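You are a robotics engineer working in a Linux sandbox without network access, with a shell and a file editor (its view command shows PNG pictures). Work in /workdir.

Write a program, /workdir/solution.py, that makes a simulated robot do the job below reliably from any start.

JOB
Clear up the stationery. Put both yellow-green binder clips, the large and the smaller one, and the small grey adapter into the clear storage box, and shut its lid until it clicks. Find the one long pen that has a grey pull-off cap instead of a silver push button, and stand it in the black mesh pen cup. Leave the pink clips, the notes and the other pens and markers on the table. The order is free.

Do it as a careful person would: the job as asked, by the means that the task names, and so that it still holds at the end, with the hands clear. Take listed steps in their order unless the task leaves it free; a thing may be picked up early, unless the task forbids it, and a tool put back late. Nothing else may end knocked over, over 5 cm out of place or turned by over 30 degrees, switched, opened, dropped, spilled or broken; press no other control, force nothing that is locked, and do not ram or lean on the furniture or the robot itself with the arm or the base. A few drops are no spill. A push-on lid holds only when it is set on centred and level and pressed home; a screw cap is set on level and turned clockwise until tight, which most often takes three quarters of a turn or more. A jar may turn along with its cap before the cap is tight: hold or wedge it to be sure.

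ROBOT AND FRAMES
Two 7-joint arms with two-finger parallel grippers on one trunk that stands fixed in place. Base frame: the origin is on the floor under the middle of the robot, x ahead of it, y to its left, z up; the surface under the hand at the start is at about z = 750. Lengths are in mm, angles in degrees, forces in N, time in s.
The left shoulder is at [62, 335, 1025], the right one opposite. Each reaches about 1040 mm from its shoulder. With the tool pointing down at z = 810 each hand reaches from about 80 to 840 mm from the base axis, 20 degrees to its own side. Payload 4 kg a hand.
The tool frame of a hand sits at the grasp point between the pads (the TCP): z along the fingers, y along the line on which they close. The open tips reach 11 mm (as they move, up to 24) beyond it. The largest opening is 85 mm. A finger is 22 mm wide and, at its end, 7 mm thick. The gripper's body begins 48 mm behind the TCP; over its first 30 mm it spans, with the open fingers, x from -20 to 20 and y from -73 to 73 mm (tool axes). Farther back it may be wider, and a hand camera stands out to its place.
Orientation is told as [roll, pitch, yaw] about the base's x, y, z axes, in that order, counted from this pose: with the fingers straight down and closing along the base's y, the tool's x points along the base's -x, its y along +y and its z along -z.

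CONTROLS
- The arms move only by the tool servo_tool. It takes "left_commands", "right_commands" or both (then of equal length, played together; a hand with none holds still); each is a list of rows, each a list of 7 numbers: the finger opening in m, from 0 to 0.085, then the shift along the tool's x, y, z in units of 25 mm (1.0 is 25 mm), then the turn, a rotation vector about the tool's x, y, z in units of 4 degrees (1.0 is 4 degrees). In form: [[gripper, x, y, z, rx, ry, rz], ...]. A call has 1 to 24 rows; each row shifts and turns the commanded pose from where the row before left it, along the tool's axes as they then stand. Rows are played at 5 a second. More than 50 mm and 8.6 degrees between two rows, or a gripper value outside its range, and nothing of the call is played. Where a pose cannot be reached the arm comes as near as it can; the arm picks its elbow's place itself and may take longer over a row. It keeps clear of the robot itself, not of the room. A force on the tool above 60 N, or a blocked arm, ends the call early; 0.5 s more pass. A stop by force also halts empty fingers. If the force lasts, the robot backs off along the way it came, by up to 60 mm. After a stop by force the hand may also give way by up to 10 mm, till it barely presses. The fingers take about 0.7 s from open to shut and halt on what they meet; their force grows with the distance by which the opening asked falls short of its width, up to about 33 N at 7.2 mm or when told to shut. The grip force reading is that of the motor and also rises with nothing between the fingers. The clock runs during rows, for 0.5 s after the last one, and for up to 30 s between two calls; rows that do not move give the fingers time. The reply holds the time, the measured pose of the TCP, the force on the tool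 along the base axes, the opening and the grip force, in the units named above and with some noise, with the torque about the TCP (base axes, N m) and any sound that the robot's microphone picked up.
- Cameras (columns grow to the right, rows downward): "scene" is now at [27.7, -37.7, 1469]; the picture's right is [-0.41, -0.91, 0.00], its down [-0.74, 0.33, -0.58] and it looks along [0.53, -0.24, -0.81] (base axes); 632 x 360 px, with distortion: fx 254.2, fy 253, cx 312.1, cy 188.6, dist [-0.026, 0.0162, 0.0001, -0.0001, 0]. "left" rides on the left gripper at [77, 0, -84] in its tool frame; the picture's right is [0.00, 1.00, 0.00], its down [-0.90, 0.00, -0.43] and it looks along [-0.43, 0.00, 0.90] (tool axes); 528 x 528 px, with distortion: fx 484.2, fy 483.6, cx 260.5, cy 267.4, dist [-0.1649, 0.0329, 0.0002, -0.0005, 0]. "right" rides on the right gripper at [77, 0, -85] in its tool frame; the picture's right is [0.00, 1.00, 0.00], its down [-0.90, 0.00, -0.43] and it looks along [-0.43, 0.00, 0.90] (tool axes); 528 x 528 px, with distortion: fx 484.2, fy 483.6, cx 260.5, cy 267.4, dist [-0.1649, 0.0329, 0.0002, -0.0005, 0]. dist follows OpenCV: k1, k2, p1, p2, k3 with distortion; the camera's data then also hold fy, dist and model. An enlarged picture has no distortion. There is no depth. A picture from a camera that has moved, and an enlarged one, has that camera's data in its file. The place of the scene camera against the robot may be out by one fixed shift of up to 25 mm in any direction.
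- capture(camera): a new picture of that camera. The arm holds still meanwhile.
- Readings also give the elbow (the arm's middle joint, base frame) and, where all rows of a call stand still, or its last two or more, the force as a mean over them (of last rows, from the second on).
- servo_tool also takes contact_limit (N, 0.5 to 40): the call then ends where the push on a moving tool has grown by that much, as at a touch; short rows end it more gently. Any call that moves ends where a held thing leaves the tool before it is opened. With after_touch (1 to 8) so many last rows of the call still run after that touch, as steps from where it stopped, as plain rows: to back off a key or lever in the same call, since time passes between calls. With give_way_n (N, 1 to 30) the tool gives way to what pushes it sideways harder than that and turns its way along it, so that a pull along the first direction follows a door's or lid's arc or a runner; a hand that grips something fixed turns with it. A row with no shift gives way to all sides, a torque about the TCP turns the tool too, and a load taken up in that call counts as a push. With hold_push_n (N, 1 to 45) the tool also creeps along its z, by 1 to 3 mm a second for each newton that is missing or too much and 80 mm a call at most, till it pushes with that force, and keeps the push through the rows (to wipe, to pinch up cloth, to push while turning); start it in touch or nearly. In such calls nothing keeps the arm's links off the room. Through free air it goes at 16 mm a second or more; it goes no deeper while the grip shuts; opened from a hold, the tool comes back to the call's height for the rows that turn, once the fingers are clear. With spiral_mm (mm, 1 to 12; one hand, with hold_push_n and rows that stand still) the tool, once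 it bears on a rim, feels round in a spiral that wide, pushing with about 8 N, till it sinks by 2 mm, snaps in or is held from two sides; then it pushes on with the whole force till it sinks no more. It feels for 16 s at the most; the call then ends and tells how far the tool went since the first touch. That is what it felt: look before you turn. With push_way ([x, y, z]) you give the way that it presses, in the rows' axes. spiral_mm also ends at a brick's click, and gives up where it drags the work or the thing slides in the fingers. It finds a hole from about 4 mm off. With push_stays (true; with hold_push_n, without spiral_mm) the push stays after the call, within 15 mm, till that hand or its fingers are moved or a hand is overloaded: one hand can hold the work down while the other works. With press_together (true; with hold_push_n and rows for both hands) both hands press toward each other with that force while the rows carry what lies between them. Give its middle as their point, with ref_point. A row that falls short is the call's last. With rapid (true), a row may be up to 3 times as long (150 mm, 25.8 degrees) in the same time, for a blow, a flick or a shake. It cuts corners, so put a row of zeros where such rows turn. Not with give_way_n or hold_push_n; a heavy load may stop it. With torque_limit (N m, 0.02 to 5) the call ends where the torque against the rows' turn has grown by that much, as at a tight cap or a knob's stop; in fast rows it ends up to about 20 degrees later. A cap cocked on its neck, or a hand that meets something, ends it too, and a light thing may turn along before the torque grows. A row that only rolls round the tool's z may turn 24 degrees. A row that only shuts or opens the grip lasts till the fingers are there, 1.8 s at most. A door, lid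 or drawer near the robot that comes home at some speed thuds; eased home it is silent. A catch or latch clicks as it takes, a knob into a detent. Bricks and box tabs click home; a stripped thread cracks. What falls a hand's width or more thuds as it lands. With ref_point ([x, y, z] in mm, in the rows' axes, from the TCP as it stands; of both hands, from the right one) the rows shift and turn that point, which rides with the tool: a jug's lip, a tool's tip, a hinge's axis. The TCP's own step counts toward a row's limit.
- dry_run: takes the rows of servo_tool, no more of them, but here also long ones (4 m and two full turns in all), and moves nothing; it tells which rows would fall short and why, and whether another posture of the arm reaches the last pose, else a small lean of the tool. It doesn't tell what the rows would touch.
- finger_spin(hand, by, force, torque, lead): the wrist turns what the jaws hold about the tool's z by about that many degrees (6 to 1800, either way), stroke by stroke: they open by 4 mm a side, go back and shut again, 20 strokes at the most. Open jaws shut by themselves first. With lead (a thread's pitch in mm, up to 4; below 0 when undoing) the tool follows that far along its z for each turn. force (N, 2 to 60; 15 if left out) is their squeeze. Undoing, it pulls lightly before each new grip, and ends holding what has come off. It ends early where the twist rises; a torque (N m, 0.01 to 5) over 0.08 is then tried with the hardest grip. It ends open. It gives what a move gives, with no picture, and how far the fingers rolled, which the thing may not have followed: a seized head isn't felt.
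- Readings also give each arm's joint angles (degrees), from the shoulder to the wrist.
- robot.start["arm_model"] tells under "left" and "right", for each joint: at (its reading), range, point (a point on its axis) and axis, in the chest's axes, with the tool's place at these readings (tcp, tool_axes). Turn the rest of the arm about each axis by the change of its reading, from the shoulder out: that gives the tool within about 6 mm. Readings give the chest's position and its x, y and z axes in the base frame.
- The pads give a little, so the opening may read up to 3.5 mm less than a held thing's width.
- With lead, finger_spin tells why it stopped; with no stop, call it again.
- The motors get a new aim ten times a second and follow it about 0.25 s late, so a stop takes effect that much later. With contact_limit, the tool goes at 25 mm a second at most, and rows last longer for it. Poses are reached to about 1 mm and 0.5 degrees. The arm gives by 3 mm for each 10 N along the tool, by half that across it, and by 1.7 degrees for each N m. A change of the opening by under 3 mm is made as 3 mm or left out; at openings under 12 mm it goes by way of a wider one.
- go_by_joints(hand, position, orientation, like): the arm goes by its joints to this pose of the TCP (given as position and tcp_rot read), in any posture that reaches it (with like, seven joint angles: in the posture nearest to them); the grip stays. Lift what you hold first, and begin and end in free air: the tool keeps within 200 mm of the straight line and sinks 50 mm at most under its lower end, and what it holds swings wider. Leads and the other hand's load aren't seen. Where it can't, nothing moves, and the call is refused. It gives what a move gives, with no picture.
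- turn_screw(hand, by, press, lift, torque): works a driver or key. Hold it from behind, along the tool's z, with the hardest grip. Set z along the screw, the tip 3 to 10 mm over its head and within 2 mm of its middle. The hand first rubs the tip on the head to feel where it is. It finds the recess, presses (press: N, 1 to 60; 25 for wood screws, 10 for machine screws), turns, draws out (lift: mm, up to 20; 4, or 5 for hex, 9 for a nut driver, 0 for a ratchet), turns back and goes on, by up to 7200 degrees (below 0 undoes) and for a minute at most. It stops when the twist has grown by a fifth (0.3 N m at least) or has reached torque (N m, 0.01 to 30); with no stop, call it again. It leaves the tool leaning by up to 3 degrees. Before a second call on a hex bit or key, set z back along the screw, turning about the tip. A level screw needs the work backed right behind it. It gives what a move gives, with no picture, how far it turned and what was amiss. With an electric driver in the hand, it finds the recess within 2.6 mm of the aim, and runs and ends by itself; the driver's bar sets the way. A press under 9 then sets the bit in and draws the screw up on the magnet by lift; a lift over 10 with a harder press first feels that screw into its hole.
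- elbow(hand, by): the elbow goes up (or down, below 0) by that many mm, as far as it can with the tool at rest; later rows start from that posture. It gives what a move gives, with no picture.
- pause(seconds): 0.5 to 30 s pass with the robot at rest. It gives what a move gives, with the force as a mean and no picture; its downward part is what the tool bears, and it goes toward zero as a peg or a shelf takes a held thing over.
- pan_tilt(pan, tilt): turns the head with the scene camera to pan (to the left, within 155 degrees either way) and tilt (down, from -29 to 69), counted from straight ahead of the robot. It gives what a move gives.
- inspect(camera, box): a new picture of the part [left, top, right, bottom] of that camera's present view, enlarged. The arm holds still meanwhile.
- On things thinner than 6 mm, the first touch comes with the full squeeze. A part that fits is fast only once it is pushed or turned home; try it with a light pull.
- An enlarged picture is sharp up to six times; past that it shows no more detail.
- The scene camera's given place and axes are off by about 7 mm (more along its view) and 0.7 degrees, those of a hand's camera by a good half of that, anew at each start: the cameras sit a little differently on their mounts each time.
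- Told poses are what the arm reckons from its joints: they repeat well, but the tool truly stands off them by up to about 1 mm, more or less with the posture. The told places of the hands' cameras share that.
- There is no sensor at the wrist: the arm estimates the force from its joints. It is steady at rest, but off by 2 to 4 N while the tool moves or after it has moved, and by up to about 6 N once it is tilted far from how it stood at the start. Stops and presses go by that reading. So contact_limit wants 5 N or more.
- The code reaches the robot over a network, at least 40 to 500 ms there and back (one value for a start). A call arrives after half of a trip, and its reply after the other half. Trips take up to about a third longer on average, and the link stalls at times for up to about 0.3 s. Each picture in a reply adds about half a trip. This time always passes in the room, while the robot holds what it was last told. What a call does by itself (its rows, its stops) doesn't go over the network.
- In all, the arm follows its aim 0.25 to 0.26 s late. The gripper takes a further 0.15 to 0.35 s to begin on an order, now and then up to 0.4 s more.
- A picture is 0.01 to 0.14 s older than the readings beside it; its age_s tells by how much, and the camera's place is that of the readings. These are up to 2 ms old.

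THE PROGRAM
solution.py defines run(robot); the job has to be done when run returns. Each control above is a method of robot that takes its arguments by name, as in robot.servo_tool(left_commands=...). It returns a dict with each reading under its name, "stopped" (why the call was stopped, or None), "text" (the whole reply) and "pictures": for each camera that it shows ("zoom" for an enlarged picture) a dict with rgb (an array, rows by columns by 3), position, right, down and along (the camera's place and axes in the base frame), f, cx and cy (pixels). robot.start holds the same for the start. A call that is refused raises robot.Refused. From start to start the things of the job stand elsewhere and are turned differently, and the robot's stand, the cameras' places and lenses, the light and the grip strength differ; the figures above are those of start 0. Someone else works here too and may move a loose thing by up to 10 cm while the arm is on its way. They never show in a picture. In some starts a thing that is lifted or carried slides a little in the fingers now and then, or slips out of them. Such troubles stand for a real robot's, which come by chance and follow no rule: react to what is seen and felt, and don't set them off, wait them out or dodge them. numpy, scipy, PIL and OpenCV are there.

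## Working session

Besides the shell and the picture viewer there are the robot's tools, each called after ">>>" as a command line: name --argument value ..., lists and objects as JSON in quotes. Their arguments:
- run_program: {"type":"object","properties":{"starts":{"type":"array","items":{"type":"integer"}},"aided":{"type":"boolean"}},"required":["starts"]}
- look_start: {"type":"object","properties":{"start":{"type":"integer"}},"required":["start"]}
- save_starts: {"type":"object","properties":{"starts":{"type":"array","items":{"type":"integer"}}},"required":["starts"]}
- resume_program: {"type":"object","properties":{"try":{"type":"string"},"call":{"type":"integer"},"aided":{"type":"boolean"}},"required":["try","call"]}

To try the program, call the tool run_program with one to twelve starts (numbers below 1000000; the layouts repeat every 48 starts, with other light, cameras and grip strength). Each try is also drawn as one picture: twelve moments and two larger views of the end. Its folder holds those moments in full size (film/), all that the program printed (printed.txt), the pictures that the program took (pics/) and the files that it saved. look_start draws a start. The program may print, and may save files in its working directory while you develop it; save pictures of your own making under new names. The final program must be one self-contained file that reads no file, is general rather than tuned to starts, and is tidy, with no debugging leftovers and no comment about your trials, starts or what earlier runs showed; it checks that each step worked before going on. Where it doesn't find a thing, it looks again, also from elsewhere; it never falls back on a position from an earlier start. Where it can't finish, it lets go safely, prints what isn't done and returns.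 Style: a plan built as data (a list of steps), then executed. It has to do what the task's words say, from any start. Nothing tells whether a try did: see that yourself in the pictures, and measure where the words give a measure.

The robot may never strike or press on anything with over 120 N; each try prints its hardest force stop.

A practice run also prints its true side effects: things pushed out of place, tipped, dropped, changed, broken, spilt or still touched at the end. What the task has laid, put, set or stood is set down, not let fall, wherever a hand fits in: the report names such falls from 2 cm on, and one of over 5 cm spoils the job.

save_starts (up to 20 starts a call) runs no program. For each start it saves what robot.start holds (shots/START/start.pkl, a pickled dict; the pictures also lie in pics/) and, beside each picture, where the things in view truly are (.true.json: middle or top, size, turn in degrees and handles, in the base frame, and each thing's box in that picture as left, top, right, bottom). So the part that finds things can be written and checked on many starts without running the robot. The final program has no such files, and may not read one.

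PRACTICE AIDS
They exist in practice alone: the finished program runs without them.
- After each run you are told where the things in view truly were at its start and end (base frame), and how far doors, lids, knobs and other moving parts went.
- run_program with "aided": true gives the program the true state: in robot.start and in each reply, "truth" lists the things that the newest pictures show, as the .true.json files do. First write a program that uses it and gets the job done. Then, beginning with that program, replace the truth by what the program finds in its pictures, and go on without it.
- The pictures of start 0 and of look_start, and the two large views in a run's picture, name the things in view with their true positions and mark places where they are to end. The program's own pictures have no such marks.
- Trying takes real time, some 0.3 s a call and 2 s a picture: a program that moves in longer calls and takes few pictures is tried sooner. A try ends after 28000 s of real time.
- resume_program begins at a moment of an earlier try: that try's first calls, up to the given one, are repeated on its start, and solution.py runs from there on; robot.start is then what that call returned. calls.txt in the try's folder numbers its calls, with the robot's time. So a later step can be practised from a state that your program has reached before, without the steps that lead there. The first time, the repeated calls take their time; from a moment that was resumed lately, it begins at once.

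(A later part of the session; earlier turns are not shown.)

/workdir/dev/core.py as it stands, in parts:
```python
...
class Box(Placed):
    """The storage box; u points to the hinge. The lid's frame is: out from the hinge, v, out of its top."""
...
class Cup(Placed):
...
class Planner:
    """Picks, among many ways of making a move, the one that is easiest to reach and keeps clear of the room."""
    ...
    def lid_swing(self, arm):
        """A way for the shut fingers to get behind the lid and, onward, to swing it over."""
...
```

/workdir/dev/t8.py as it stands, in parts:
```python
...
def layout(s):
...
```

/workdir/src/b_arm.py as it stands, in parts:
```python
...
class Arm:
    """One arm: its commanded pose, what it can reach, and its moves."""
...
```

```bash
cd /workdir && cat src/d_vision.py
```

```text
# --------------------------------------------------------------------------- seeing

WORK_AREA = ((190.0, 1130.0), (-560.0, 620.0))
OPEN_MIDDLE = np.array([480.0, -40.0])


class View:
    """A picture with its camera, whose height may be `unsure`; `hidden` marks the robot's own fingers."""

    def __init__(self, picture, shift=np.zeros(3), unsure=False):
        self.data, self.unsure = picture, unsure
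        self.position = np.array(picture["position"], float) + shift
        self.axes = np.array([picture["right"], picture["down"], picture["along"]], float).T
        self.log = np.log(np.asarray(picture["rgb"], np.float32) + 8)
        self.hidden = np.zeros(self.log.shape[:2], np.uint8)

    def project(self, points):
        x, y, z = np.moveaxis((points - self.position) @ self.axes, -1, 0)
        z = np.maximum(z, 1.0)
        x, y = np.clip(x / z, -1.3, 1.3), np.clip(y / z, -1.3, 1.3)
        k1, k2, p1, p2, k3 = self.data.get("dist", np.zeros(5))
        r = x * x + y * y
        radial = 1 + r * (k1 + r * (k2 + r * k3))
        x, y = x * radial + 2 * p1 * x * y + p2 * (r + 2 * x * x), y * radial + p1 * (r + 2 * y * y) + 2 * p2 * x * y
        f = self.data["f"]
        return np.stack([f * x + self.data["cx"], self.data.get("fy", f) * y + self.data["cy"]], -1)

    def margin(self, pixels):
        """How far these pixels lie inside the picture; below zero where it shows nothing of the room."""
        rows, columns = self.hidden.shape
        inside = np.minimum(pixels, [columns - 1, rows - 1] - pixels).min(-1)
        x, y = np.moveaxis(np.clip(pixels, 0, [columns - 1, rows - 1]).astype(int), -1, 0)
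        return np.where(self.hidden[y, x], -1.0, inside)

    def hide(self, pose, balls):
        centres = pose.place(balls[:, :3])
        depths = (centres - self.position) @ self.axes[:, 2]
        for pixel, depth, radius in zip(self.project(centres), depths, balls[:, 3]):
            if depth > 45:
                cv2.circle(self.hidden, tuple(pixel.astype(int)), int(self.data["f"] * (1.2 * radius + 2) / depth), 1, -1)


def pick_up(image, pixels):
    pixels = pixels.astype(np.float32)
    return cv2.remap(image, pixels[..., 0], pixels[..., 1], cv2.INTER_LINEAR, borderMode=cv2.BORDER_REPLICATE)


class PlanView:
    """The views laid flat on a level plane: rows run along x, columns along y."""

    def __init__(self, views, z, area, cell):
        self.origin, self.cell = np.array([area[0][0], area[1][0]]), cell
        x, y = np.meshgrid(np.arange(*area[0], cell), np.arange(*area[1], cell), indexing="ij")
        self.points = np.stack([x, y, np.full_like(x, z)], -1)
        self.log, best = np.zeros(x.shape + (3,), np.float32), np.zeros(x.shape)
        for view in views:
            pixels = view.project(self.points)
            margin = view.margin(pixels)
            pixel_size = (view.position[2] - z) / view.data["f"]
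            image = cv2.GaussianBlur(view.log, (0, 0), max(0.5, 0.4 * cell / pixel_size))
            self.log[margin > best] = pick_up(image, pixels)[margin > best]
            best = np.maximum(best, margin)
        self.seen = best > 0
        if self.seen.any():
            self.log[~self.seen] = np.median(self.log[self.seen], 0)

    def xy(self, row, column):
        return self.origin + self.cell * np.array([row, column], float)

    def read(self, image, points):
        cells = (np.asarray(points)[..., :2] - self.origin) / self.cell
        return ndimage.map_coordinates(image, np.moveaxis(cells, -1, 0), order=1, mode="nearest")

    def disc(self, diameter):
        size = int(diameter / self.cell) | 1
        return cv2.getStructuringElement(cv2.MORPH_ELLIPSE, (size, size))


def around(xy, reach):
    return [(xy[0] - reach, xy[0] + reach), (xy[1] - reach, xy[1] + reach)]


def silhouette(view, solids, spacing):
    """Points on the joint outline of convex solids, as weights of their corners, with outward normals."""
    corners = [view.project(solid).astype(np.float32) for solid in solids]
    hulls = [cv2.convexHull(c, returnPoints=False)[:, 0] for c in corners]
    offsets = np.cumsum([0] + [len(c) for c in corners])
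    weights, normals = [], []
    for n, (pixels, hull) in enumerate(zip(corners, hulls)):
        ring = np.append(hull, hull[0])
        run = np.append(0, np.cumsum(length(np.diff(pixels[ring], axis=0))))
        for place in np.interp(np.arange(0, run[-1], spacing), run, np.arange(len(ring))):
            side = min(int(place), len(hull) - 1)
            a, b, t = ring[side], ring[side + 1], place - side
            edge = pixels[b] - pixels[a]
            normal = np.array([edge[1], -edge[0]]) / (length(edge) + 1e-9)
            beside = tuple(map(float, pixels[a] + t * edge + 3 * normal))
            if all(cv2.pointPolygonTest(c[h], beside, False) < 0 for c, h in zip(corners, hulls)):
                weight = np.zeros(offsets[-1])
                weight[offsets[n] + a], weight[offsets[n] + b] = 1 - t, t
                weights.append(weight)
                normals.append(normal)
    return np.reshape(weights, (-1, offsets[-1])), np.reshape(normals, (-1, 2))


def fit_silhouette(views, solids_at, guess, shade, searches=(10, 6, 3, 2), contrast=0.04):
    """Moves a model until its outline lies on edges where `shade` falls outward.

    `shade` holds weights for the log colours; None takes any edge.
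    Returns the model's parameters and the share of its visible outline that found an edge.
    """
    images = [cv2.GaussianBlur(v.log @ np.float32(shade or (1 / 3,) * 3), (0, 0), 0.9) for v in views]
    values, share = np.array(guess, float), 0.0
    for search in searches:
        steps = np.arange(-search - 1, search + 1.01, 0.5)
        corners = [np.vstack(solids_at(values + nudge)) for nudge in np.vstack([0 * values, 0.1 * np.eye(len(values))])]
        slopes, offsets, found = [], [], []
        for view, image in zip(views, images):
            weights, normals = silhouette(view, solids_at(values), 5.0)
            pixels = [view.project(weights @ c) for c in corners]
            line = pixels[0][:, None] + steps[:, None] * normals[:, None]
            shown = view.margin(line).min(1) > 0
            if shown.any():
                profile = pick_up(image, line[shown])
                fall = (profile[:, :-4] - profile[:, 4:]) / 2
                fall = np.maximum(fall, 0) if shade else np.abs(fall)
                best = (np.sqrt(fall) * np.exp(-0.3 * (steps[2:-2] / search) ** 2)).argmax(1)
                offsets.append(steps[2:-2][best])
                found.append(fall[np.arange(len(best)), best] > contrast)
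                slopes.append(np.stack([((p - pixels[0]) * normals).sum(1)[shown] / 0.1 for p in pixels[1:]], 1))
        if not found or np.concatenate(found).sum() < 30:
            return values, 0.0
        slopes, offsets, found = np.vstack(slopes), np.concatenate(offsets), np.concatenate(found)
        change = np.zeros(len(values))
        for _ in range(8):
            trust = found / (1 + ((offsets - slopes @ change) / (0.3 * search + 0.3)) ** 2) ** 2
            change = np.linalg.solve(slopes.T * trust @ slopes + 0.3 * np.eye(len(values)), slopes.T * trust @ offsets)
        values += change
        share = np.mean(found & (np.abs(offsets - slopes @ change) < 1.6))
    return values, share


def camera_shift(view, pose):
    """How far the hand camera truly sits from its given place (tool axes), from where it sees the open fingers."""
    tip, half = tip_reach(FULL_OPENING), FULL_OPENING / 2
    pad, back = outline(11, 18.7, 4, 0) + [0, tip - 18.7, 0], outline(7, 20, 3, 0) + [0, tip - 27, 0]
    solids = [np.array([(x, side * (half + y), z) for x, z, _ in shape for y in faces])
              for shape, faces in ((pad, (0, 7)), (back, (7, 13.5))) for side in (-1, 1)]
    fits = [fit_silhouette([view], lambda shift: [pose.place(s - shift) for s in solids], (x, y, 0), None, (14, 8, 4, 2, 2))
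            for x, y in product((-3, 3), (-3, 3))]
    return max(fits, key=lambda fit: fit[1])


def peaks(score, count, apart):
    """The cells of the highest values that lie some cells apart."""
    score = score.copy()
    for _ in range(count):
        row, column = np.unravel_index(score.argmax(), score.shape)
        yield row, column, score[row, column]
        score[max(0, row - apart):row + apart, max(0, column - apart):column + apart] = -np.inf


def edge_directions(plan):
    """The plan's edges as complex numbers: twice the normal's angle, and a size up to one."""
    slope = sum(1j ** axis * ndimage.gaussian_filter(plan.log[..., 2], 0.8, order=np.eye(2, dtype=int)[axis]) for axis in (0, 1))
    return slope ** 2 / (np.abs(slope) ** 2 + 0.025 ** 2) * ndimage.binary_erosion(plan.seen, iterations=3)


def outline_match(edges, cell, yaw, half_u, half_v):
    """For each cell, the share of a box-shaped outline round it that lies on edges."""
    u, v = np.mgrid[-55:56, -55:56] * cell
    c, s, _ = unit(yaw)
    rim = rounded_rectangle(u * c + v * s, v * c - u * s, half_u, half_v, 26)
    normal = sum(1j ** axis * np.gradient(rim, cell, axis=axis) for axis in (0, 1))
    pattern = normal ** 2 * np.exp(-0.5 * (rim / 2.5) ** 2)
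    return sum(cv2.filter2D(np.float32(part(edges)), -1, np.float32(part(pattern)), borderType=cv2.BORDER_CONSTANT)
               for part in (np.real, np.imag)) / np.abs(pattern).sum()


def find_box(views, area, last=None):
    """The box, by the outlines of its floor, its rim and the open lid beside that; `last` is how it stood before."""
    top, bottom = (PlanView(views, TABLE + z, area, 2.5) for z in (Box.HINGE_HEIGHT, 1.0))
    top_edges, bottom_edges = edge_directions(top), edge_directions(bottom)
    lid, matches = last.lid if last else Box.OPEN, []
    allowed = length(top.points[..., :2] - last.xy) < 125 if last else 1.0
    for angle in last.yaw + np.arange(-45.0, 46.0, 3.0) if last else np.arange(0.0, 180.0, 3.0):
        rim = outline_match(top_edges, top.cell, angle, 70, 110)
        body = rim + ndimage.maximum_filter(outline_match(bottom_edges, top.cell, angle, 68, 108), 3)
        for yaw in (angle,) if last else (angle, angle - 180.0):
            beside = ndimage.shift(ndimage.maximum_filter(rim, 3), -2 * Box.HALF_U * unit(yaw)[:2] / top.cell, order=0)
            (row, column, score), = peaks((body + beside * (lid != Box.SHUT)) * allowed, 1, 1)
            matches.append((score, *top.xy(row, column), yaw))

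    def box_at(values):
        return Box(values[:2], wrap(values[2]), lid, values[3] * views[0].unsure)

    parts = 2 if lid in (Box.SHUT, Box.OPEN) else 1
    fits = [fit_silhouette(views, lambda values: box_at(values).solids()[:parts], [*max(matches)[1:], rise], (0, 0, 1), (8, 5, 3, 2))
            for rise in ((-16, 0, 16) if views[0].unsure else (0,))]
    values, share = max(fits, key=lambda fit: fit[1])
    log('box match %.2f share %.2f'%(max(matches)[0],share),values) #DBG
    return box_at(values) if share > 0.45 and max(matches)[0] > 0.5 else None


def lid_angle(view, box):
    """How far the lid stands open, by the edges along its rim; zero where no raised lid shows."""
    def rim_at(values):
        return replace(box, lid=values[0]).solids()[1:]

    fits = [fit_silhouette([view], rim_at, [angle], None, (8, 4, 2), 0.025) for angle in np.arange(30.0, 186.0, 5.0)]
    (angle,), share = max(((values, share * (values[0] > Box.AJAR)) for values, share in fits), key=lambda fit: fit[1])
    log('lid angle %.0f share %.2f'%(angle,share)) #DBG
    return Box.SHUT if share < 0.75 else Box.OPEN if angle > 172 else angle


def find_cup(views, area, last=None):
    """The pen cup: a dark patch that has the outline of the upright cylinder."""
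    plan = PlanView(views, TABLE + Cup.HEIGHT / 2, area, 3.0)
    shade = plan.log.mean(-1)
    dark = np.float32(np.clip(np.percentile(shade, 60) - shade, 0, 0.6))
    inner, outer = (np.float32(plan.disc(size)) for size in (84, 190))
    score = cv2.filter2D(dark, -1, inner / inner.sum()) - cv2.filter2D(dark, -1, outer / outer.sum())
    guesses = [plan.xy(row, column) for row, column, _ in peaks(score, 5, 8)] + ([last.xy] if last else [])
    fits = [fit_silhouette(views, lambda xy: Cup(xy).solids(), guess, (-0.4, -0.4, -0.2), (24, 14, 8, 4, 2)) for guess in guesses]
    values, share = max(fits, key=lambda fit: fit[1])
    log('cup',np.round([f[1] for f in fits],2),values) #DBG
    return Cup(values) if share > 0.5 else None



def rectangle_of(plan, patch):
    """The middle, length, width and direction of the smallest rectangle round a patch of cells."""
    middle, sides, angle = cv2.minAreaRect(np.argwhere(patch).astype(np.float32))
    return plan.xy(*middle), *(np.sort(sides)[::-1] + 0.6) * plan.cell, angle + 90.0 * (sides[1] > sides[0])


def patches(plan, shade, core, ring, least, count):
    """Patches whose `shade` stands out from a ring round them, each with that contrast."""
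    inner = cv2.erode(shade, plan.disc(core))
    outer, hole = np.float32(plan.disc(ring)), plan.disc(0.75 * ring)
    outer -= np.pad(hole, (len(outer) - len(hole)) // 2)
    contrast = (inner - cv2.filter2D(shade, -1, outer / outer.sum())) * plan.seen
    taken = np.zeros(shade.shape, bool)
    for row, column, height in peaks(contrast, count, int(10 / plan.cell)):
        if height > least and not taken[row, column]:
            above = cv2.morphologyEx(np.uint8(shade > inner[row, column] - 0.4 * height), cv2.MORPH_OPEN, plan.disc(0.5 * core))
            labels = cv2.connectedComponents(above)[1]
            patch = labels == labels[row, column]
            if patch.sum() * plan.cell ** 2 < 1600:
                taken |= patch
                yield patch, height


def mean_over(plan, image, thing, along, across):
    """The image's median over a rectangle that is given in the thing's frame."""
    u, v = grid(np.linspace(*along, 9), np.linspace(*across, 5))
    return np.median(plan.read(image, thing.frame.place(np.stack([u, v, 0 * u], -1))))


def find_clips(views, area, cell):
    """The yellow-green clips, each as the wedge whose outline covers its patch of colour best."""
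    plan = PlanView(views, TABLE + 6, area, cell)
    green = cv2.GaussianBlur(plan.log @ np.float32([-1, 2, -1]), (0, 0), 0.7 / cell)
    light, eye, clips = plan.log.mean(-1), views[0].position, []
    wires = cv2.dilate(cv2.morphologyEx(light, cv2.MORPH_TOPHAT, plan.disc(7)), plan.disc(5))
    for patch, contrast in patches(plan, np.maximum(green, np.median(green)), 9, 64, 0.1, 6):
        cells = plan.points[patch][:, :2]
        if len(cells) * cell ** 2 < 150 or np.median((plan.log[..., 1] - plan.log[..., 2])[patch]) < 0.1:
            continue
        fits = []
        for shape, yaw in product((LARGE_CLIP, SMALL_CLIP), np.arange(0.0, 360.0, 3.0)):
            corners = Placed(cells.mean(0), yaw).frame.place(shape.corners)
            flat = eye + (corners - eye) * (TABLE + 6 - eye[2]) / (corners[:, 2:] - eye[2])
            hull = cv2.convexHull(np.float32(flat[:, :2] - cells.mean(0)))[:, 0]
            moments = cv2.moments(hull)
            middle = np.array([moments["m10"], moments["m01"]]) / moments["m00"]
            normals = (np.roll(hull, -1, 0) - hull) @ [[0, -1], [1, 0]]
            inside = ((cells - cells.mean(0) + middle) @ normals.T < (normals * hull).sum(1)).all(1).sum() * cell ** 2
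            clip = Thing(cells.mean(0) - middle, yaw, shape, inside / (moments["m00"] + len(cells) * cell ** 2 - inside))
            tip = shape.balls[-1, 0]
            fits.append((clip.score + 0.15 * min(mean_over(plan, wires, clip, (0.4 * tip, tip), (-5, 5)) / 0.2, 1), clip))
        clip = max(fits, key=lambda fit: fit[0])[1]
        clip.dbg=(round(float(contrast),2),round(float(clip.score),2),len(cells)*cell**2) #DBG
        clips.append(replace(clip, score=clip.score * min(contrast / 0.2, 1)))
        clips[-1].dbg=clip.dbg #DBG
    return [clip for clip in clips if clip.score > 0.4]


def likeness(*misfits):
    """One for a perfect match, falling with each misfit, which counts in units of its tolerance."""
    return float(np.exp(-0.5 * np.sum(np.square(misfits))))


def find_adapters(views, area, cell):
    """Light grey blocks of the adapter's size, with a dark plug at one end."""
    plan = PlanView(views, TABLE + 11, area, cell)
    light, adapters = plan.log.mean(-1), []
    for patch, contrast in patches(plan, light, 12, 46, 0.1, 25):
        xy, long, wide, yaw = rectangle_of(plan, patch)
        red, green, blue = np.median(plan.log[patch], 0)
        ends = [Thing(xy, yaw + flip, ADAPTER) for flip in (0, 180)]
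        plugs = [mean_over(plan, light, end, (long / 2 + 2, long / 2 + 6), (-4, 4)) for end in ends]
        beside = np.median([mean_over(plan, light, end, (-8, 8), (v, v + 5)) for end in ends for v in (16, 24)])
        fill = patch.sum() * cell ** 2 / (long * wide)
        score = likeness((long - 24.5) / 3.5, (wide - 18.5) / 3, min(fill - 0.82, 0) / 0.1, min(contrast - 0.45, 0) / 0.3,
                         (red - green + 0.04) / 0.08, (green - blue) / 0.1, max(min(plugs) - beside + 0.03, 0) / 0.12)
        adapters.append(replace(ends[int(np.argmin(plugs))], score=score))
        adapters[-1].dbg=np.round([long,wide,fill,contrast,red-green,green-blue,min(plugs)-beside],2) #DBG
    return [adapter for adapter in adapters if adapter.score > 0.02]


def find_pens(views, area, cell):
    """Pens with a white label between a short black end and a long dark grip and cap, and no silver at either end."""
    plan = PlanView(views, TABLE + 7, area, cell)
    light, pens = plan.log.mean(-1), []
    layers = (light, 2 * (plan.log[..., 0] - plan.log[..., 2]))
    for patch, contrast in patches(plan, light, 4, 30, 0.2, 80):
        xy, long, wide, yaw = rectangle_of(plan, patch)
        for flip in (0, 180) if 24 < long < 58 and wide < 15 else ():
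            pen = Thing(xy + 29 * unit(yaw + flip)[:2], yaw + flip, PEN)
            label, dark, distinct = mean_over(plan, light, pen, (-40, -18), (-1.5, 1.5)), [], []
            for span in ((-68, -58), (0, 28), (34, 50), (54, 66)):
                lanes = np.array([[mean_over(plan, layer, pen, span, (v - 0.5, v + 0.5)) for layer in layers]
                                  for v in (-16, 16, *range(-6, 7, 2))])
                distinct.append(min(length(lanes[2:] - table).max() for table in lanes[:2]))
                dark.append(label - np.median(lanes[4:7, 0]))
            pen.dbg=np.round([long,wide,contrast,*dark,*distinct],2) #DBG
            pen.score = likeness((long - 39) / 10, min(min(dark) - 0.7, 0) / 0.3, *(np.minimum(distinct, 0.4) - 0.4) / 0.15)
            pens.append(pen)
    return [pen for pen in pens if pen.score > 0.02]


def free_room(views, area, cell):
    """A plan of the table, and for each of its cells the distance to the nearest thing or edge."""
    plan = PlanView(views, TABLE + 3, area, cell)
    light, tint = plan.log.mean(-1), plan.log - plan.log.mean(-1, keepdims=True)
    bare = plan.seen & (length(cv2.blur(tint, (3, 3)) - np.median(tint[plan.seen], 0)) < 0.11)
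    usual = np.median(light[bare]) if bare.any() else 0.0
    weight = np.float32(bare & (np.abs(light - usual) < 0.5))
    ground = cv2.GaussianBlur(light * weight, (0, 0), 30 / cell) / (cv2.GaussianBlur(weight, (0, 0), 30 / cell) + 1e-6)
    bare &= np.abs(light - ground) < 0.22
    return plan, ndimage.distance_transform_edt(np.pad(bare, 1))[1:-1, 1:-1] * cell
```

```bash
cd /workdir && ls runs; ls runs/010_start22 runs/010_start22/film | head -50; cat dev/lg.sh; grep -n -A40 "STEP swing" runs/010_start22/log.txt | cut -c1-260 | head -90
```

```text
003_start0
004_start16
005_start0
006_start0
007_start1
007_start12
007_start14
007_start15
007_start16
007_start22
007_start3
007_start9
008_start0
009_start0
010_start22
010_start9
runs/010_start22:
calls.txt
film
film.png
log.txt
pics
printed.txt
solution.py

runs/010_start22/film:
00_0s.png
01_11s.png
02_35s.png
03_56s.png
04_76s.png
05_92s.png
06_124s.png
07_149s.png
08_179s.png
09_213s.png
10_279s.png
11_327s.png
#!/bin/bash
# lg.sh run [from-pattern] [to-pattern]
sed -e 's/np.float64//g; s/array//g; s/  */ /g' /workdir/runs/$1/log.txt | sed -n "/${2:-.}/,/${3:-NEVER}/p" | cut -c1-${W:-210}
59:== STEP swing the lid over 158.5
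60-box match 2.12 share 0.89 [ 824.41 -190.61    4.32    0.  ]
61-box Box(xy=array([ 824.41, -190.61]), yaw=np.float64(4.31930760635143), lid=182.0, rise=np.float64(0.0))
62-lid swing [  45.  -100.    18.5] spin -45.0 [(np.float64(72.0), np.float64(-50.0)), (np.float64(82.0), np.float64(-50.00000000000001)), (np.float64(82.0), np.float64(-50.00000000000001)), (np.float64(72.0), np.float64(-59.99999999999999)), (np.float64(72.0)
63-approach left [919.19 -67.48 805.75] [-95.  72. -50.] cost 80.92 open 0.0 t 4.9
64-swung None [-1.2, -0.6, 1.4]
65-   TRUTH  large binder clip [ 842. -316.  757. -164.    4.]
66-   TRUTH  storage box [ 807. -231.  798.   14.    0.]
67-   TRUTH  adapter [ 787. -330.  759.  -62.    0.]
68-   TRUTH  storage box lid [ 947.  -195.   827.   182.3    0. ]
69-camera left [-3.71  2.11  8.61] 0.91
70-box match 2.00 share 0.56 [ 805.53 -228.11   14.15    0.  ]
71-lid angle 178 share 0.84
72-box Box(xy=array([ 805.53, -228.11]), yaw=np.float64(14.147966356731018), lid=182.0, rise=np.float64(0.0))
73-TROUBLE swing the lid over the lid still stands open by 182 degrees
74-   TRUTH  medium binder clip [ 808. -304.  756.   19.    3.]
75-box match 2.08 share 0.79 [ 806.02 -229.11   14.11    0.  ]
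76-box Box(xy=array([ 806.02, -229.11]), yaw=np.float64(14.107570904585543), lid=182.0, rise=np.float64(0.0))
77-lid swing [  80.  -100.    18.5] spin -45.0 [(np.float64(72.0), np.float64(-50.0)), (np.float64(72.0), np.float64(-50.0)), (np.float64(72.0), np.float64(-50.0)), (np.float64(62.0), np.float64(-59.99999999999999)), (np.float64(50.00000000000001), np.float64(
78-approach left [914.74 -80.82 804.66] [-95.  72. -50.] cost 55.36 open 0.0 t 204.7
79-swung None [-1.4, 0.2, 0.6]
80-   TRUTH  large binder clip [ 838. -328.  757. -165.    4.]
81-   TRUTH  storage box [ 805. -242.  798.   13.    0.]
82-   TRUTH  medium binder clip [ 806. -315.  756.   18.    3.]
83-   TRUTH  adapter [ 783. -341.  759.  -63.    0.]
84-   TRUTH  storage box lid [ 804.  -242.   859.     2.8    0. ]
85-box match 1.22 share 0.51 [ 802.27 -239.63   13.23    0.  ]
86-lid angle 30 share 0.36
87-box Box(xy=array([ 802.27, -239.63]), yaw=np.float64(13.226913359117361), lid=0.0, rise=np.float64(0.0))
88-== STEP press the lid shut 243.1
89-approach right [ 750.6  -247.35  902.96] [47.04  7.5  47.04] cost 8.25 open 0.0 t 167.7
90-HEARD click 260.5
91-STOP clock: 260.5
92-left_position: [378.7, 429.4, 1099.0]
93-left_tcp_rot: [-0.1, -0.1, 120.2]
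94-left_force: [-0.4, 1.2, -2.3]
95-left_ft_torque: [-0.12, -0.02, 0.17]
96-left_width: 85.1
97-left_gripper_force: 0.1
98-left_joint angles: [-2.2, 2.6, 16.2, 94.2, -0.6, 83.3, 78.2]
99-left_elbow: [80.1, 336.0, 1444.9]
```

```bash
cd /workdir && cat dev/t9.py dev/t10.py dev/t8.py; sed -n 125,160p runs/010_start22/calls.txt | cut -c1-200
```

```text
from t8 import *
core.log=lambda *a:0
R,T=layout(22); arms=[Arm(R,'left'),Arm(R,'right')]; P=Planner()
for xy in ((829,-188),(850,-100),(840,-280),(880,-180),(600,-290)):
  o=''
  for yaw in range(-180,180,30) if xy[0] in(600,880) else range(-60,61,15):
    P.box=Box(np.array(xy,float),yaw)
    o+=' %d:'%yaw+fmt(cheapest([P.lid_swing(a)[0] for a in arms])).replace(' ','')
  print(xy,o,flush=True)
from t8 import *
R,T=layout(22); arms=[Arm(R,'left'),Arm(R,'right')]; P=Planner()
b=T['storage box']; P.box=Box(np.array(b['centre'][:2]),b['yaw'])
r,v,spin,tilt,heading=grid((30,45,62,80,102,120),(-100,-92,92,100),(-135,-90,-45,0,45,90,135),(38,50,62,72,82,90),np.arange(-90,91,5))
spots=np.stack([r,v,0*r+18.5],-1); axes=aim(heading+spin,tilt,heading)
for a in arms:
  for ang in (182,160,140,120,100,80,60,40,25):
    p,c=P.behind_lid(a,replace(P.box,lid=ang),spots,axes)
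    o=[]
    for vv in (92,100):
        cc=np.where(np.abs(v)==vv,c,np.inf); i=cc.argmin()
        o+=[np.isfinite(cc).sum(),(r[i],v[i],spin[i],tilt[i],heading[i],round(cc[i])) if np.isfinite(cc[i]) else '',sorted(set(r[np.isfinite(cc)]))]
    print(a.side,ang,*[np.array(x).astype(int).tolist() if x!='' else '' for x in o])
import core
from core import *
import pickle,json,glob,time,sys
core.log=lambda *a:None
def layout(s):
    class R: start=pickle.load(open(f'../shots/{s}/start.pkl','rb'))
    T={}
    for f in glob.glob(f'../shots/{s}/**/*.true.json',recursive=True):
        d=json.load(open(f)); d=d if isinstance(d,list) else d.get('things',d)
        for t in d:
            if t['name']=='medium binder clip':
                j=[u for u in d if u['name']=='medium green clip jaw']
                if not j or length(np.array(j[0]['centre'])-t['centre'])>10: continue
            T[t['name']]=t
    return R,T
def fmt(w):
    if w is None: return '   -    '
    f,t,h=unaim(w.poses[-1].axes); return '%4.0f/%2.0f '%(w.cost,t)
if __name__=='__main__':
  for s in map(int,sys.argv[1:]) if sys.argv[1:] else range(30):
    R,T=layout(s); arms=[Arm(R,'left'),Arm(R,'right')]; P=Planner(); t=time.time()
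    b=T['storage box']; P.box=Box(np.array(b['centre'][:2]),b['yaw'])
    if 'pen cup' in T: P.cup=Cup(np.array(T['pen cup']['centre'][:2]))
    out='%2d box %4.0f %4.0f %4.0f|'%(s,*P.box.xy,P.box.yaw)
    for n,shape in (('large binder clip',LARGE_CLIP),('medium binder clip',SMALL_CLIP),('adapter',ADAPTER)):
        if n not in T: out+=' '*36+'|'; continue
        th=Thing(np.array(T[n]['centre'][:2]),T[n]['yaw'],shape)
        for a in arms:
            w=P.grasp(a,th); out+=fmt(w); p=None
            if w:
                g=w.poses[-1]; p=P.into_box(a,Load(th,Pose(g.local(th.frame.point),g.axes.T@th.frame.axes),w.width))
            out+=fmt(p)+','
        out+='|'
    out+='lid '+''.join(fmt(P.lid_swing(a)[0]) for a in arms); P.box.lid=0.
    out+='pr '+''.join(fmt(P.lid_press(a)) for a in arms)
    if 'capped pen' in T and P.cup:
        th=Thing(np.array(T['capped pen']['centre'][:2])+[0,5.5],90,PEN); w=P.grasp(arms[0],th,pitch_wanted=37.5); out+='pen'+fmt(w)
        if w:
            g=w.poses[-1]; out+=fmt(P.into_cup(arms[0],Load(th,Pose(g.local(th.frame.point),g.axes.T@th.frame.axes),w.width)))
    print(out,'%.0fs'%(time.time()-t),flush=True)
125 255.2 s servo_tool
126 260.5 s servo_tool
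127 261.5 s servo_tool
128 262.5 s servo_tool
129 263.5 s servo_tool
130 264.6 s servo_tool
131 265.6 s servo_tool
132 266.6 s servo_tool
133 268.7 s servo_tool
134 269.9 s dry_run
135 273.5 s servo_tool
136 273.8 s dry_run
137 279.0 s servo_tool
138 279.3 s capture
139 280.1 s dry_run
140 282.9 s servo_tool
141 286.2 s servo_tool
142 289.2 s servo_tool
143 289.6 s capture
144 291.4 s servo_tool
145 293.4 s servo_tool
146 295.6 s servo_tool
147 297.1 s servo_tool
148 298.3 s servo_tool
149 298.8 s dry_run
150 302.9 s servo_tool
151 303.2 s capture
152 303.9 s dry_run
153 309.2 s servo_tool
154 314.1 s servo_tool
155 314.4 s capture
156 316.2 s servo_tool
157 318.0 s servo_tool
158 319.1 s servo_tool
159 320.7 s servo_tool
160 321.0 s dry_run
```

```bash
cd /workdir && sed -n 92,126p runs/010_start22/calls.txt | tr '\n' ';'; ls runs/010_start22/pics | tail -40 | tr '\n' ' '; cat dev/sheet.py
```

```text
92 158.8 s capture;93 159.3 s dry_run;94 161.3 s servo_tool;95 161.7 s capture;96 164.0 s dry_run;97 167.7 s servo_tool;98 168.0 s dry_run;99 174.5 s servo_tool;100 179.1 s servo_tool;101 184.3 s servo_tool;102 189.9 s servo_tool;103 194.6 s servo_tool;104 196.9 s servo_tool;105 197.2 s dry_run;106 201.3 s servo_tool;107 201.7 s capture;108 203.1 s dry_run;109 204.7 s servo_tool;110 205.0 s capture;111 207.7 s dry_run;112 213.0 s servo_tool;113 217.5 s servo_tool;114 222.8 s servo_tool;115 229.1 s servo_tool;116 234.8 s servo_tool;117 237.4 s servo_tool;118 239.2 s servo_tool;119 239.5 s dry_run;120 243.1 s servo_tool;121 243.5 s capture;122 244.9 s dry_run;123 250.1 s servo_tool;124 250.4 s dry_run;125 255.2 s servo_tool;126 260.5 s servo_tool;060_right.json 060_right.png 071_right.json 071_right.png 083_right.json 083_right.png 087_right.json 087_right.png 093_right.json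 093_right.png 103_right.json 103_right.png 115_right.json 115_right.png 118_right.json 118_right.png 134_left.json 134_left.png 137_left.json 137_left.png 151_left.json 151_left.png 170_left.json 170_left.png 175_left.json 175_left.png 184_left.json 184_left.png 189_left.json 189_left.png 196_zoom.json 196_zoom.png 197_zoom.json 197_zoom.png 198_zoom.json 198_zoom.png 199_zoom.json 199_zoom.png 200_zoom.json 200_zoom.png import sys,glob,cv2,numpy as np
# usage: sheet.py out cols scale crop(x0,y0,x1,y1|-) files...
out,cols,sc,crop=sys.argv[1],int(sys.argv[2]),float(sys.argv[3]),sys.argv[4]
ims=[]
for f in sys.argv[5:]:
    im=cv2.imread(f)
    if crop!='-':
        a=[int(v) for v in crop.split(',')]; im=im[a[1]:a[3],a[0]:a[2]]
    im=cv2.resize(im,None,fx=sc,fy=sc,interpolation=cv2.INTER_AREA if sc<1 else cv2.INTER_CUBIC)
    p=f.split('/'); lab=(p[1] if len(p)>2 else '')+' '+p[-1][:-4]
    cv2.putText(im,lab,(3,13),0,0.42,(0,255,255),1); ims.append(im)
h=max(i.shape[0] for i in ims); w=max(i.shape[1] for i in ims)
rows=(len(ims)+cols-1)//cols
S=np.zeros((rows*h,cols*w,3),np.uint8)
for k,i in enumerate(ims): S[k//cols*h:k//cols*h+i.shape[0],k%cols*w:k%cols*w+i.shape[1]]=i
cv2.imwrite(out,S)
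```

View /workdir/runs/010_start22/film.png

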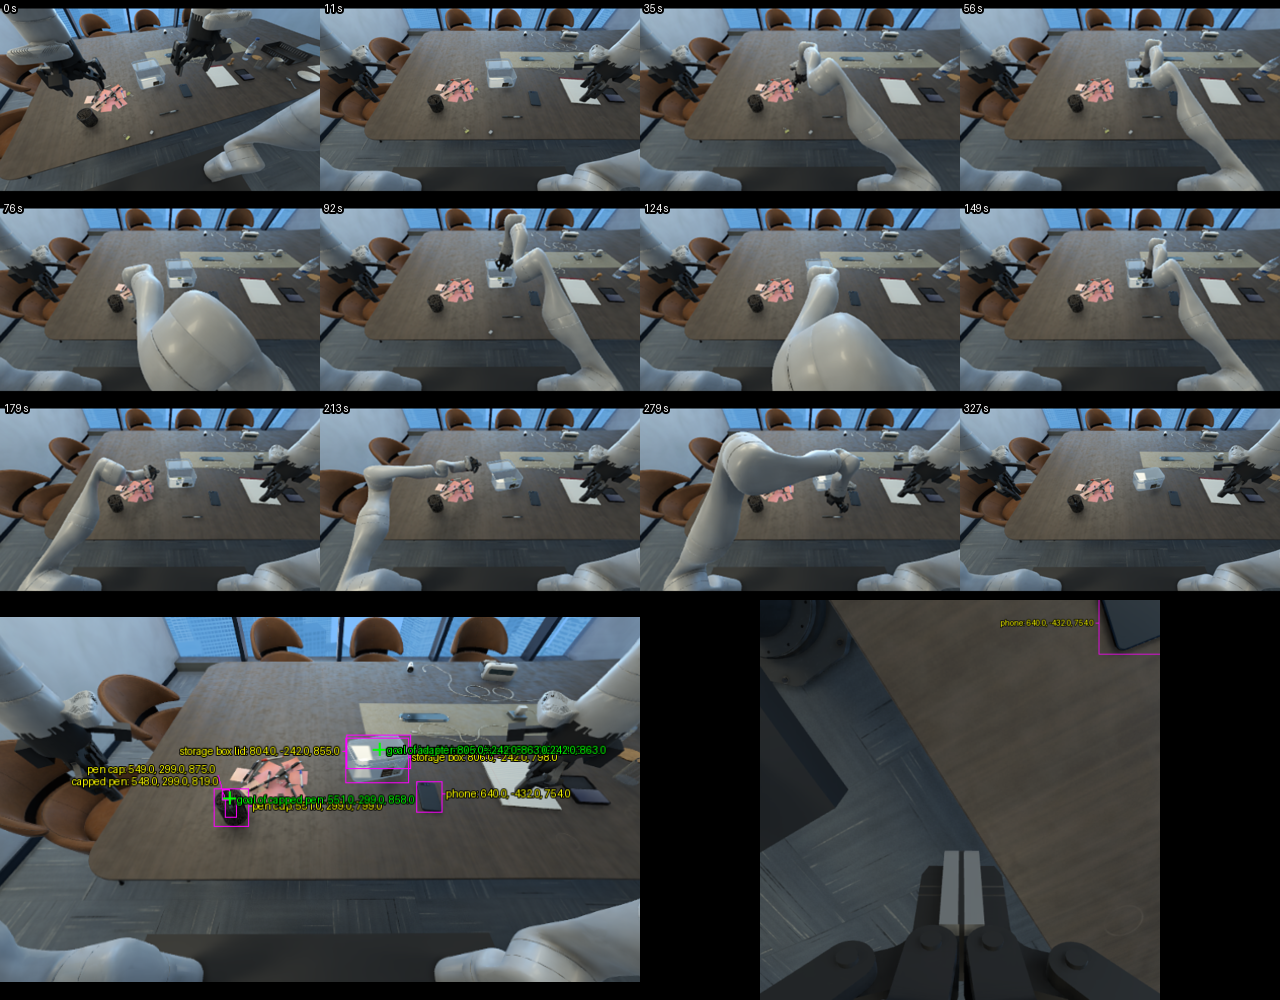

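```bash
cd /workdir/dev && cat > t11.py <<'E'
from t8 import *
msgs=[]
core.log=lambda *a:msgs.append(a)
for s in map(int,sys.argv[1:]) if sys.argv[1:] else range(30):
    R,T=layout(s); arms=[Arm(R,'left'),Arm(R,'right')]; P=Planner(); t=time.time()
    b=T['storage box']; P.box=Box(np.array(b['centre'][:2]),b['yaw'])
    if 'pen cup' in T: P.cup=Cup(np.array(T['pen cup']['centre'][:2]))
    o='%2d box %4.0f %4.0f %4.0f|'%(s,*P.box.xy,P.box.yaw)
    for a in arms:
        msgs.clear(); w=P.lid_swing(a)
        o+=' %s %-46s'%(a.side[0],'-' if w is None else 'r%3.0f v%4.0f c%3.0f '%(*msgs[0][1][:2],w.cost)+' '.join('%.0f/%.0f'%x for x in msgs[0][4][::2]))
    print(o,flush=True)
E
time python t11.py
```

```text
 0 box  717 -109   41| l r120 v -92 c 24 50/-70 62/-80 38/-100          r r 75 v -92 c 55 62/-30 82/-30 72/-40          
 1 box  637  -93  114| l r120 v  92 c 20 62/-90 62/-90 38/-70           r r125 v  45 c 65 62/-40 72/-40 50/-60          
 2 box  845  -58 -109| l r120 v  92 c 25 50/0 62/10 38/20               r r125 v  45 c 19 62/60 62/60 50/70             
 3 box  691 -137 -130| l r120 v  92 c 23 62/20 62/20 38/40              r r125 v -45 c 20 62/40 62/40 50/50             
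 4 box  776 -176   93| l r120 v -92 c 20 62/-70 62/-70 50/-80           r r120 v -92 c 24 50/-30 62/-40 38/-60          
 5 box  834 -176   67| l r120 v -92 c 24 50/-50 62/-60 38/-70           r r120 v -92 c 25 62/-10 62/-30 38/-50          
 6 box  823 -123   38| l r120 v -92 c 25 62/-40 62/-60 50/-70           r r 62 v-100 c 89 72/-10 72/-20 50/-30          
 7 box  775 -155  152| l r120 v  92 c 20 62/-50 62/-50 38/-30           r r125 v  45 c 19 62/-40 62/-40 50/-30          
 8 box  811 -255   30| l r120 v -92 c 31 62/-40 62/-60 50/-70           r r 45 v-100 c 65 72/-40 72/-40 62/-50          
 9 box  621 -130    0| l r120 v -92 c 30 62/-70 62/-90 38/-110          r r 98 v  92 c 37 62/70 72/80 38/110            
10 box  799 -163   47| l r120 v -92 c 25 50/-60 62/-70 38/-80           r r 75 v -92 c 50 62/-20 82/-30 72/-40          
11 box  754 -223   45| l r120 v -92 c 25 50/-60 50/-80 38/-80           r r120 v -92 c 32 62/-30 72/-40 38/-70          
12 box  662  -65   79| l r125 v   0 c 19 62/-90 62/-90 50/-100          r r120 v -92 c 25 62/0 50/-30 38/-40            
13 box  763  -46   37| l r120 v -92 c 25 62/-40 50/-70 38/-80           r r 45 v-100 c103 72/-10 72/-20 50/-30          
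14 box  736 -117  169| l r120 v -92 c 20 62/10 62/10 50/0               r r120 v  92 c 20 62/-30 62/-30 38/-10          
15 box  651 -136 -101| l r120 v  92 c 26 50/0 50/10 38/20               r r125 v -45 c 20 62/70 62/70 50/80             
16 box  593 -179  170| l r120 v -92 c 20 62/10 62/10 38/-10             r r120 v  92 c 26 50/-60 62/-50 38/-30          
17 box  596 -199  -88| l r120 v  92 c 30 62/-10 72/0 38/30              r r125 v  45 c 22 62/80 62/80 50/90             
18 box  794 -183 -156| l r125 v  45 c 20 62/10 62/10 62/10              r r120 v -92 c 20 62/40 62/40 50/30             
19 box  693 -279   54| l r120 v -92 c 24 50/-70 62/-80 38/-100          r r120 v -92 c 26 50/-50 62/-50 38/-70          
20 box  795 -146  -27| l -                                              r r120 v  92 c 34 62/40 72/60 72/60             
21 box  726 -182  -54| l -                                              r r120 v  92 c 24 50/60 62/70 38/90             
22 box  829 -188    4| l r 45 v-100 c 83 72/-50 82/-50 72/-60           r -                                             
23 box  650  -87  -38| l r 45 v 100 c163 72/10 82/10 62/20              r r120 v  92 c 24 50/70 50/90 38/100            
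24 box  681 -293  114| l r125 v -45 c 19 62/-80 62/-70 50/-70           r r125 v  45 c 20 62/-50 62/-60 50/-70          
25 box  881 -104 -142| l r120 v  92 c 20 62/20 62/20 50/20              r r125 v  45 c 19 62/50 62/50 50/40             
26 box  639 -228  150| l r120 v -92 c 23 62/0 62/0 38/-20               r r120 v  92 c 20 62/-50 62/-50 38/-30          
27 box  718 -226   13| l r120 v -92 c 34 62/-50 62/-70 50/-80           r r 80 v-100 c108 72/-40 72/-40 38/-60          
28 box  637  -58   75| l r125 v -45 c 20 62/-90 62/-100 50/-100         r r120 v -92 c 26 50/-30 62/-30 38/-50          
29 box  594 -245   26| l r120 v -92 c 25 50/-80 50/-100 38/-110         r r120 v -92 c 32 62/-50 62/-60 38/-80          
real	2m2.730s
user	1m57.644s
sys	0m5.150s
```

```bash
cd /workdir/dev && cat > t12.py <<'E'
from t8 import *
msgs=[]
core.log=lambda *a:msgs.append(a)
R,T=layout(22); arms=[Arm(R,'left'),Arm(R,'right')]; P=Planner()
lid=float(sys.argv[1])
for y in (-60,-180,-290):
  for x in map(int,sys.argv[2:]):
    o='%4d %4d|'%(x,y)
    for yaw in range(-50,51,10):
        P.box=Box(np.array([x,y],float),yaw,lid); best=None
        for a in arms:
            if (a.side=='left' and yaw<-15) or (a.side=='right' and yaw>15): continue
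            msgs.clear(); w=P.lid_swing(a)
            if w and (best is None or w.cost<best[0]): best=(w.cost,a.side[0],msgs[0][1][0])
        o+=' %3d:'%yaw+('%3.0f%s%3.0f'%best if best else '   -   ')
    print(o,flush=True)
E
export OMP_NUM_THREADS=1 OPENBLAS_NUM_THREADS=1; (python t12.py 182 720 760 800 840 880 > m1.txt &  python t12.py 90 800 840 880 > m2.txt; wait); cat m1.txt; echo; cat m2.txt
```

```text
 720  -60| -50: 24r120 -40: 25r120 -30: 26r120 -20: 29r120 -10: 39r120   0: 56l 80  10: 37l 98  20: 26l120  30: 26l120  40: 24l120  50: 24l120
 760  -60| -50: 24r120 -40: 25r120 -30: 26r120 -20: 31r120 -10: 51r 98   0: 65l 62  10: 46l120  20: 30l120  30: 26l120  40: 25l120  50: 24l120
 800  -60| -50: 25r120 -40: 26r120 -30: 29r120 -20: 40r120 -10: 59r 80   0: 85l 45  10: 57l 80  20: 38l120  30: 27l120  40: 26l120  50: 25l120
 840  -60| -50: 25r120 -40: 26r120 -30: 31r120 -20: 52r 75 -10: 71r 45   0:105l 45  10: 63l 62  20: 45l120  30: 31l120  40: 26l120  50: 25l120
 880  -60| -50: 26r120 -40: 30r120 -30: 42r120 -20: 58r 80 -10: 96r 45   0:   -     10: 95l 62  20: 58l 80  30: 38l120  40: 27l120  50: 26l120
 720 -180| -50: 24r120 -40: 26r120 -30: 26r120 -20: 30r120 -10: 48r 98   0: 57l 80  10: 38l120  20: 27l120  30: 26l120  40: 25l120  50: 24l120
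 760 -180| -50: 25r120 -40: 26r120 -30: 29r120 -20: 40r120 -10: 61r 50   0: 63l 62  10: 44l120  20: 31l120  30: 26l120  40: 25l120  50: 24l120
 800 -180| -50: 26r120 -40: 26r120 -30: 31r120 -20: 53r 98 -10: 77r 80   0: 94l 62  10: 58l 80  20: 38l120  30: 27l120  40: 26l120  50: 25l120
 840 -180| -50: 26r120 -40: 29r120 -30: 40r120 -20: 57r 80 -10: 88r 45   0:   -     10: 68l 45  20: 51l 98  30: 31l120  40: 26l120  50: 25l120
 880 -180| -50: 26r120 -40: 31r120 -30: 52r 75 -20: 67r 62 -10:106r 45   0:   -     10:105l 45  20: 63l 62  30: 44l 75  40: 28l120  50: 26l120
 720 -290| -50: 25r120 -40: 26r120 -30: 29r120 -20: 41r120 -10: 62r120   0: 60l 80  10: 40l120  20: 30l120  30: 26l120  40: 25l120  50: 24l120
 760 -290| -50: 26r120 -40: 26r120 -30: 36r 98 -20: 54r 98 -10: 80r 62   0: 79l 45  10: 54l 75  20: 36l120  30: 27l120  40: 25l120  50: 24l120
 800 -290| -50: 26r120 -40: 29r120 -30: 45r120 -20: 63r 50 -10:100r 45   0:135l 45  10: 66l 62  20: 47l 98  30: 31l120  40: 26l120  50: 25l120
 840 -290| -50: 26r120 -40: 36r 98 -30: 55r 75 -20: 80r 62 -10:145r 62   0:   -     10:103l 45  20: 62l 62  30: 43l 75  40: 27l120  50: 26l120
 880 -290| -50: 29r120 -40: 44r 98 -30: 59r 80 -20: 96r 45 -10:   -      0:   -     10:   -     20: 99l 45  30: 57l 80  40: 37l 98  50: 27l120

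 800  -60| -50: 14r120 -40: 15r120 -30: 17r120 -20: 18r120 -10: 24r120   0: 29r120  10: 25l120  20: 18l120  30: 17l120  40: 15l120  50: 14l120
 840  -60| -50: 15r120 -40: 16r120 -30: 18r120 -20: 21r120 -10: 28r120   0: 35r120  10: 29l120  20: 21l120  30: 18l120  40: 16l120  50: 15l120
 880  -60| -50: 16r120 -40: 17r120 -30: 20r120 -20: 29r120 -10: 34r120   0: 66r120  10: 34l120  20: 29l120  30: 20l120  40: 18l120  50: 16l120
 800 -180| -50: 14r120 -40: 16r120 -30: 17r120 -20: 20r120 -10: 26r125   0: 26r125  10: 28l120  20: 20l120  30: 18l120  40: 16l120  50: 14l120
 840 -180| -50: 15r120 -40: 17r120 -30: 18r120 -20: 24r120 -10: 29r120   0: 37r120  10: 32l120  20: 22l120  30: 19l120  40: 18l120  50: 16l120
 880 -180| -50: 16r120 -40: 18r120 -30: 21r120 -20: 29r120 -10: 36r120   0: 97r125  10: 43l120  20: 32l120  30: 20l120  40: 19l120  50: 17l120
 800 -290| -50: 15r120 -40: 17r120 -30: 18r120 -20: 24r120 -10: 26r125   0: 26r125  10: 26r125  20: 21l120  30: 19l120  40: 18l120  50: 16l120
 840 -290| -50: 16r120 -40: 18r120 -30: 21r120 -20: 27r120 -10: 32r120   0: 39r125  10: 38r125  20: 29l120  30: 20l120  40: 19l120  50: 17l120
 880 -290| -50: 17r120 -40: 20r120 -30: 28r120 -20: 30r120 -10: 59r120   0: 89r125  10: 77r125  20: 40l120  30: 23l120  40: 20l120  50: 19l120
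```

```bash
cd /workdir/dev && cat ed.py && grep -h "^press" ../runs/010_*/log.txt ../runs/009*/log.txt | cut -c1-100; grep -h -B1 -A26 "^STOP" ../runs/010_start22/log.txt | cut -c1-200 | sed -n 18,30p
```

```text
def sub(f,*pairs):
    f='/workdir/src/'+f; s=open(f).read()
    for a,b in pairs:
        if isinstance(a,tuple):
            i=s.index(a[0]); j=s.index(a[1],i) if a[1] else len(s); s=s[:i]+b+s[j:]
        else:
            assert s.count(a)==1,(f,a,s.count(a)); s=s.replace(a,b)
    open(f,'w').write(s)
press [-1.0, 0.1, 1.5] -0.36 True
press [-1.6, 0.4, 3.4] -0.46 True
press [-2.5, 0.3, 5.6] -0.46 True
press [-3.1, 0.3, 8.2] -0.58 True
press [-3.8, 0.3, 10.7] -0.58 True
press [-4.9, 0.1, 13.1] -0.68 True
press [-5.6, 0.1, 15.5] -0.7 True
press [0.5, 0.0, 1.1] -0.38 True
press [-2.0, 0.4, 3.7] -0.48 True
press [-2.5, 1.0, 6.9] -0.5 True
press [-3.5, 0.7, 10.2] -0.6 True
press [-4.5, 0.3, 13.6] -0.62 True
press [-5.5, 0.0, 16.9] -0.72 True
press [1.8, -0.3, -0.6] -6.52 False
press [2.3, 0.2, -0.1] -7.82 False
press [1.7, 0.1, 0.7] -7.92 False
press [3.3, -1.0, 0.0] -8.02 False
right_elbow: [416.9, -213.0, 1213.9]
right joints allow a turn about the tool's z of: [240.0, -120.0]
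chest position: [-0.0, 0.1, 1024.8]
chest axes: [[1.0, 0.0, 0.0], [0.0, 1.0, 0.0], [0.0, 0.0, 1.0]]
head pan, tilt: [0.0, 52.1]
heard: click
stopped in row 21 (right hand): the force on the tool changed by as much as was asked; the commanded pose now lies on the row's line, as far along as the tool got
press [-1.0, 0.1, 1.5] -0.36 True
press [-1.6, 0.4, 3.4] -0.46 True
press [-2.5, 0.3, 5.6] -0.46 True
press [-3.1, 0.3, 8.2] -0.58 True
```

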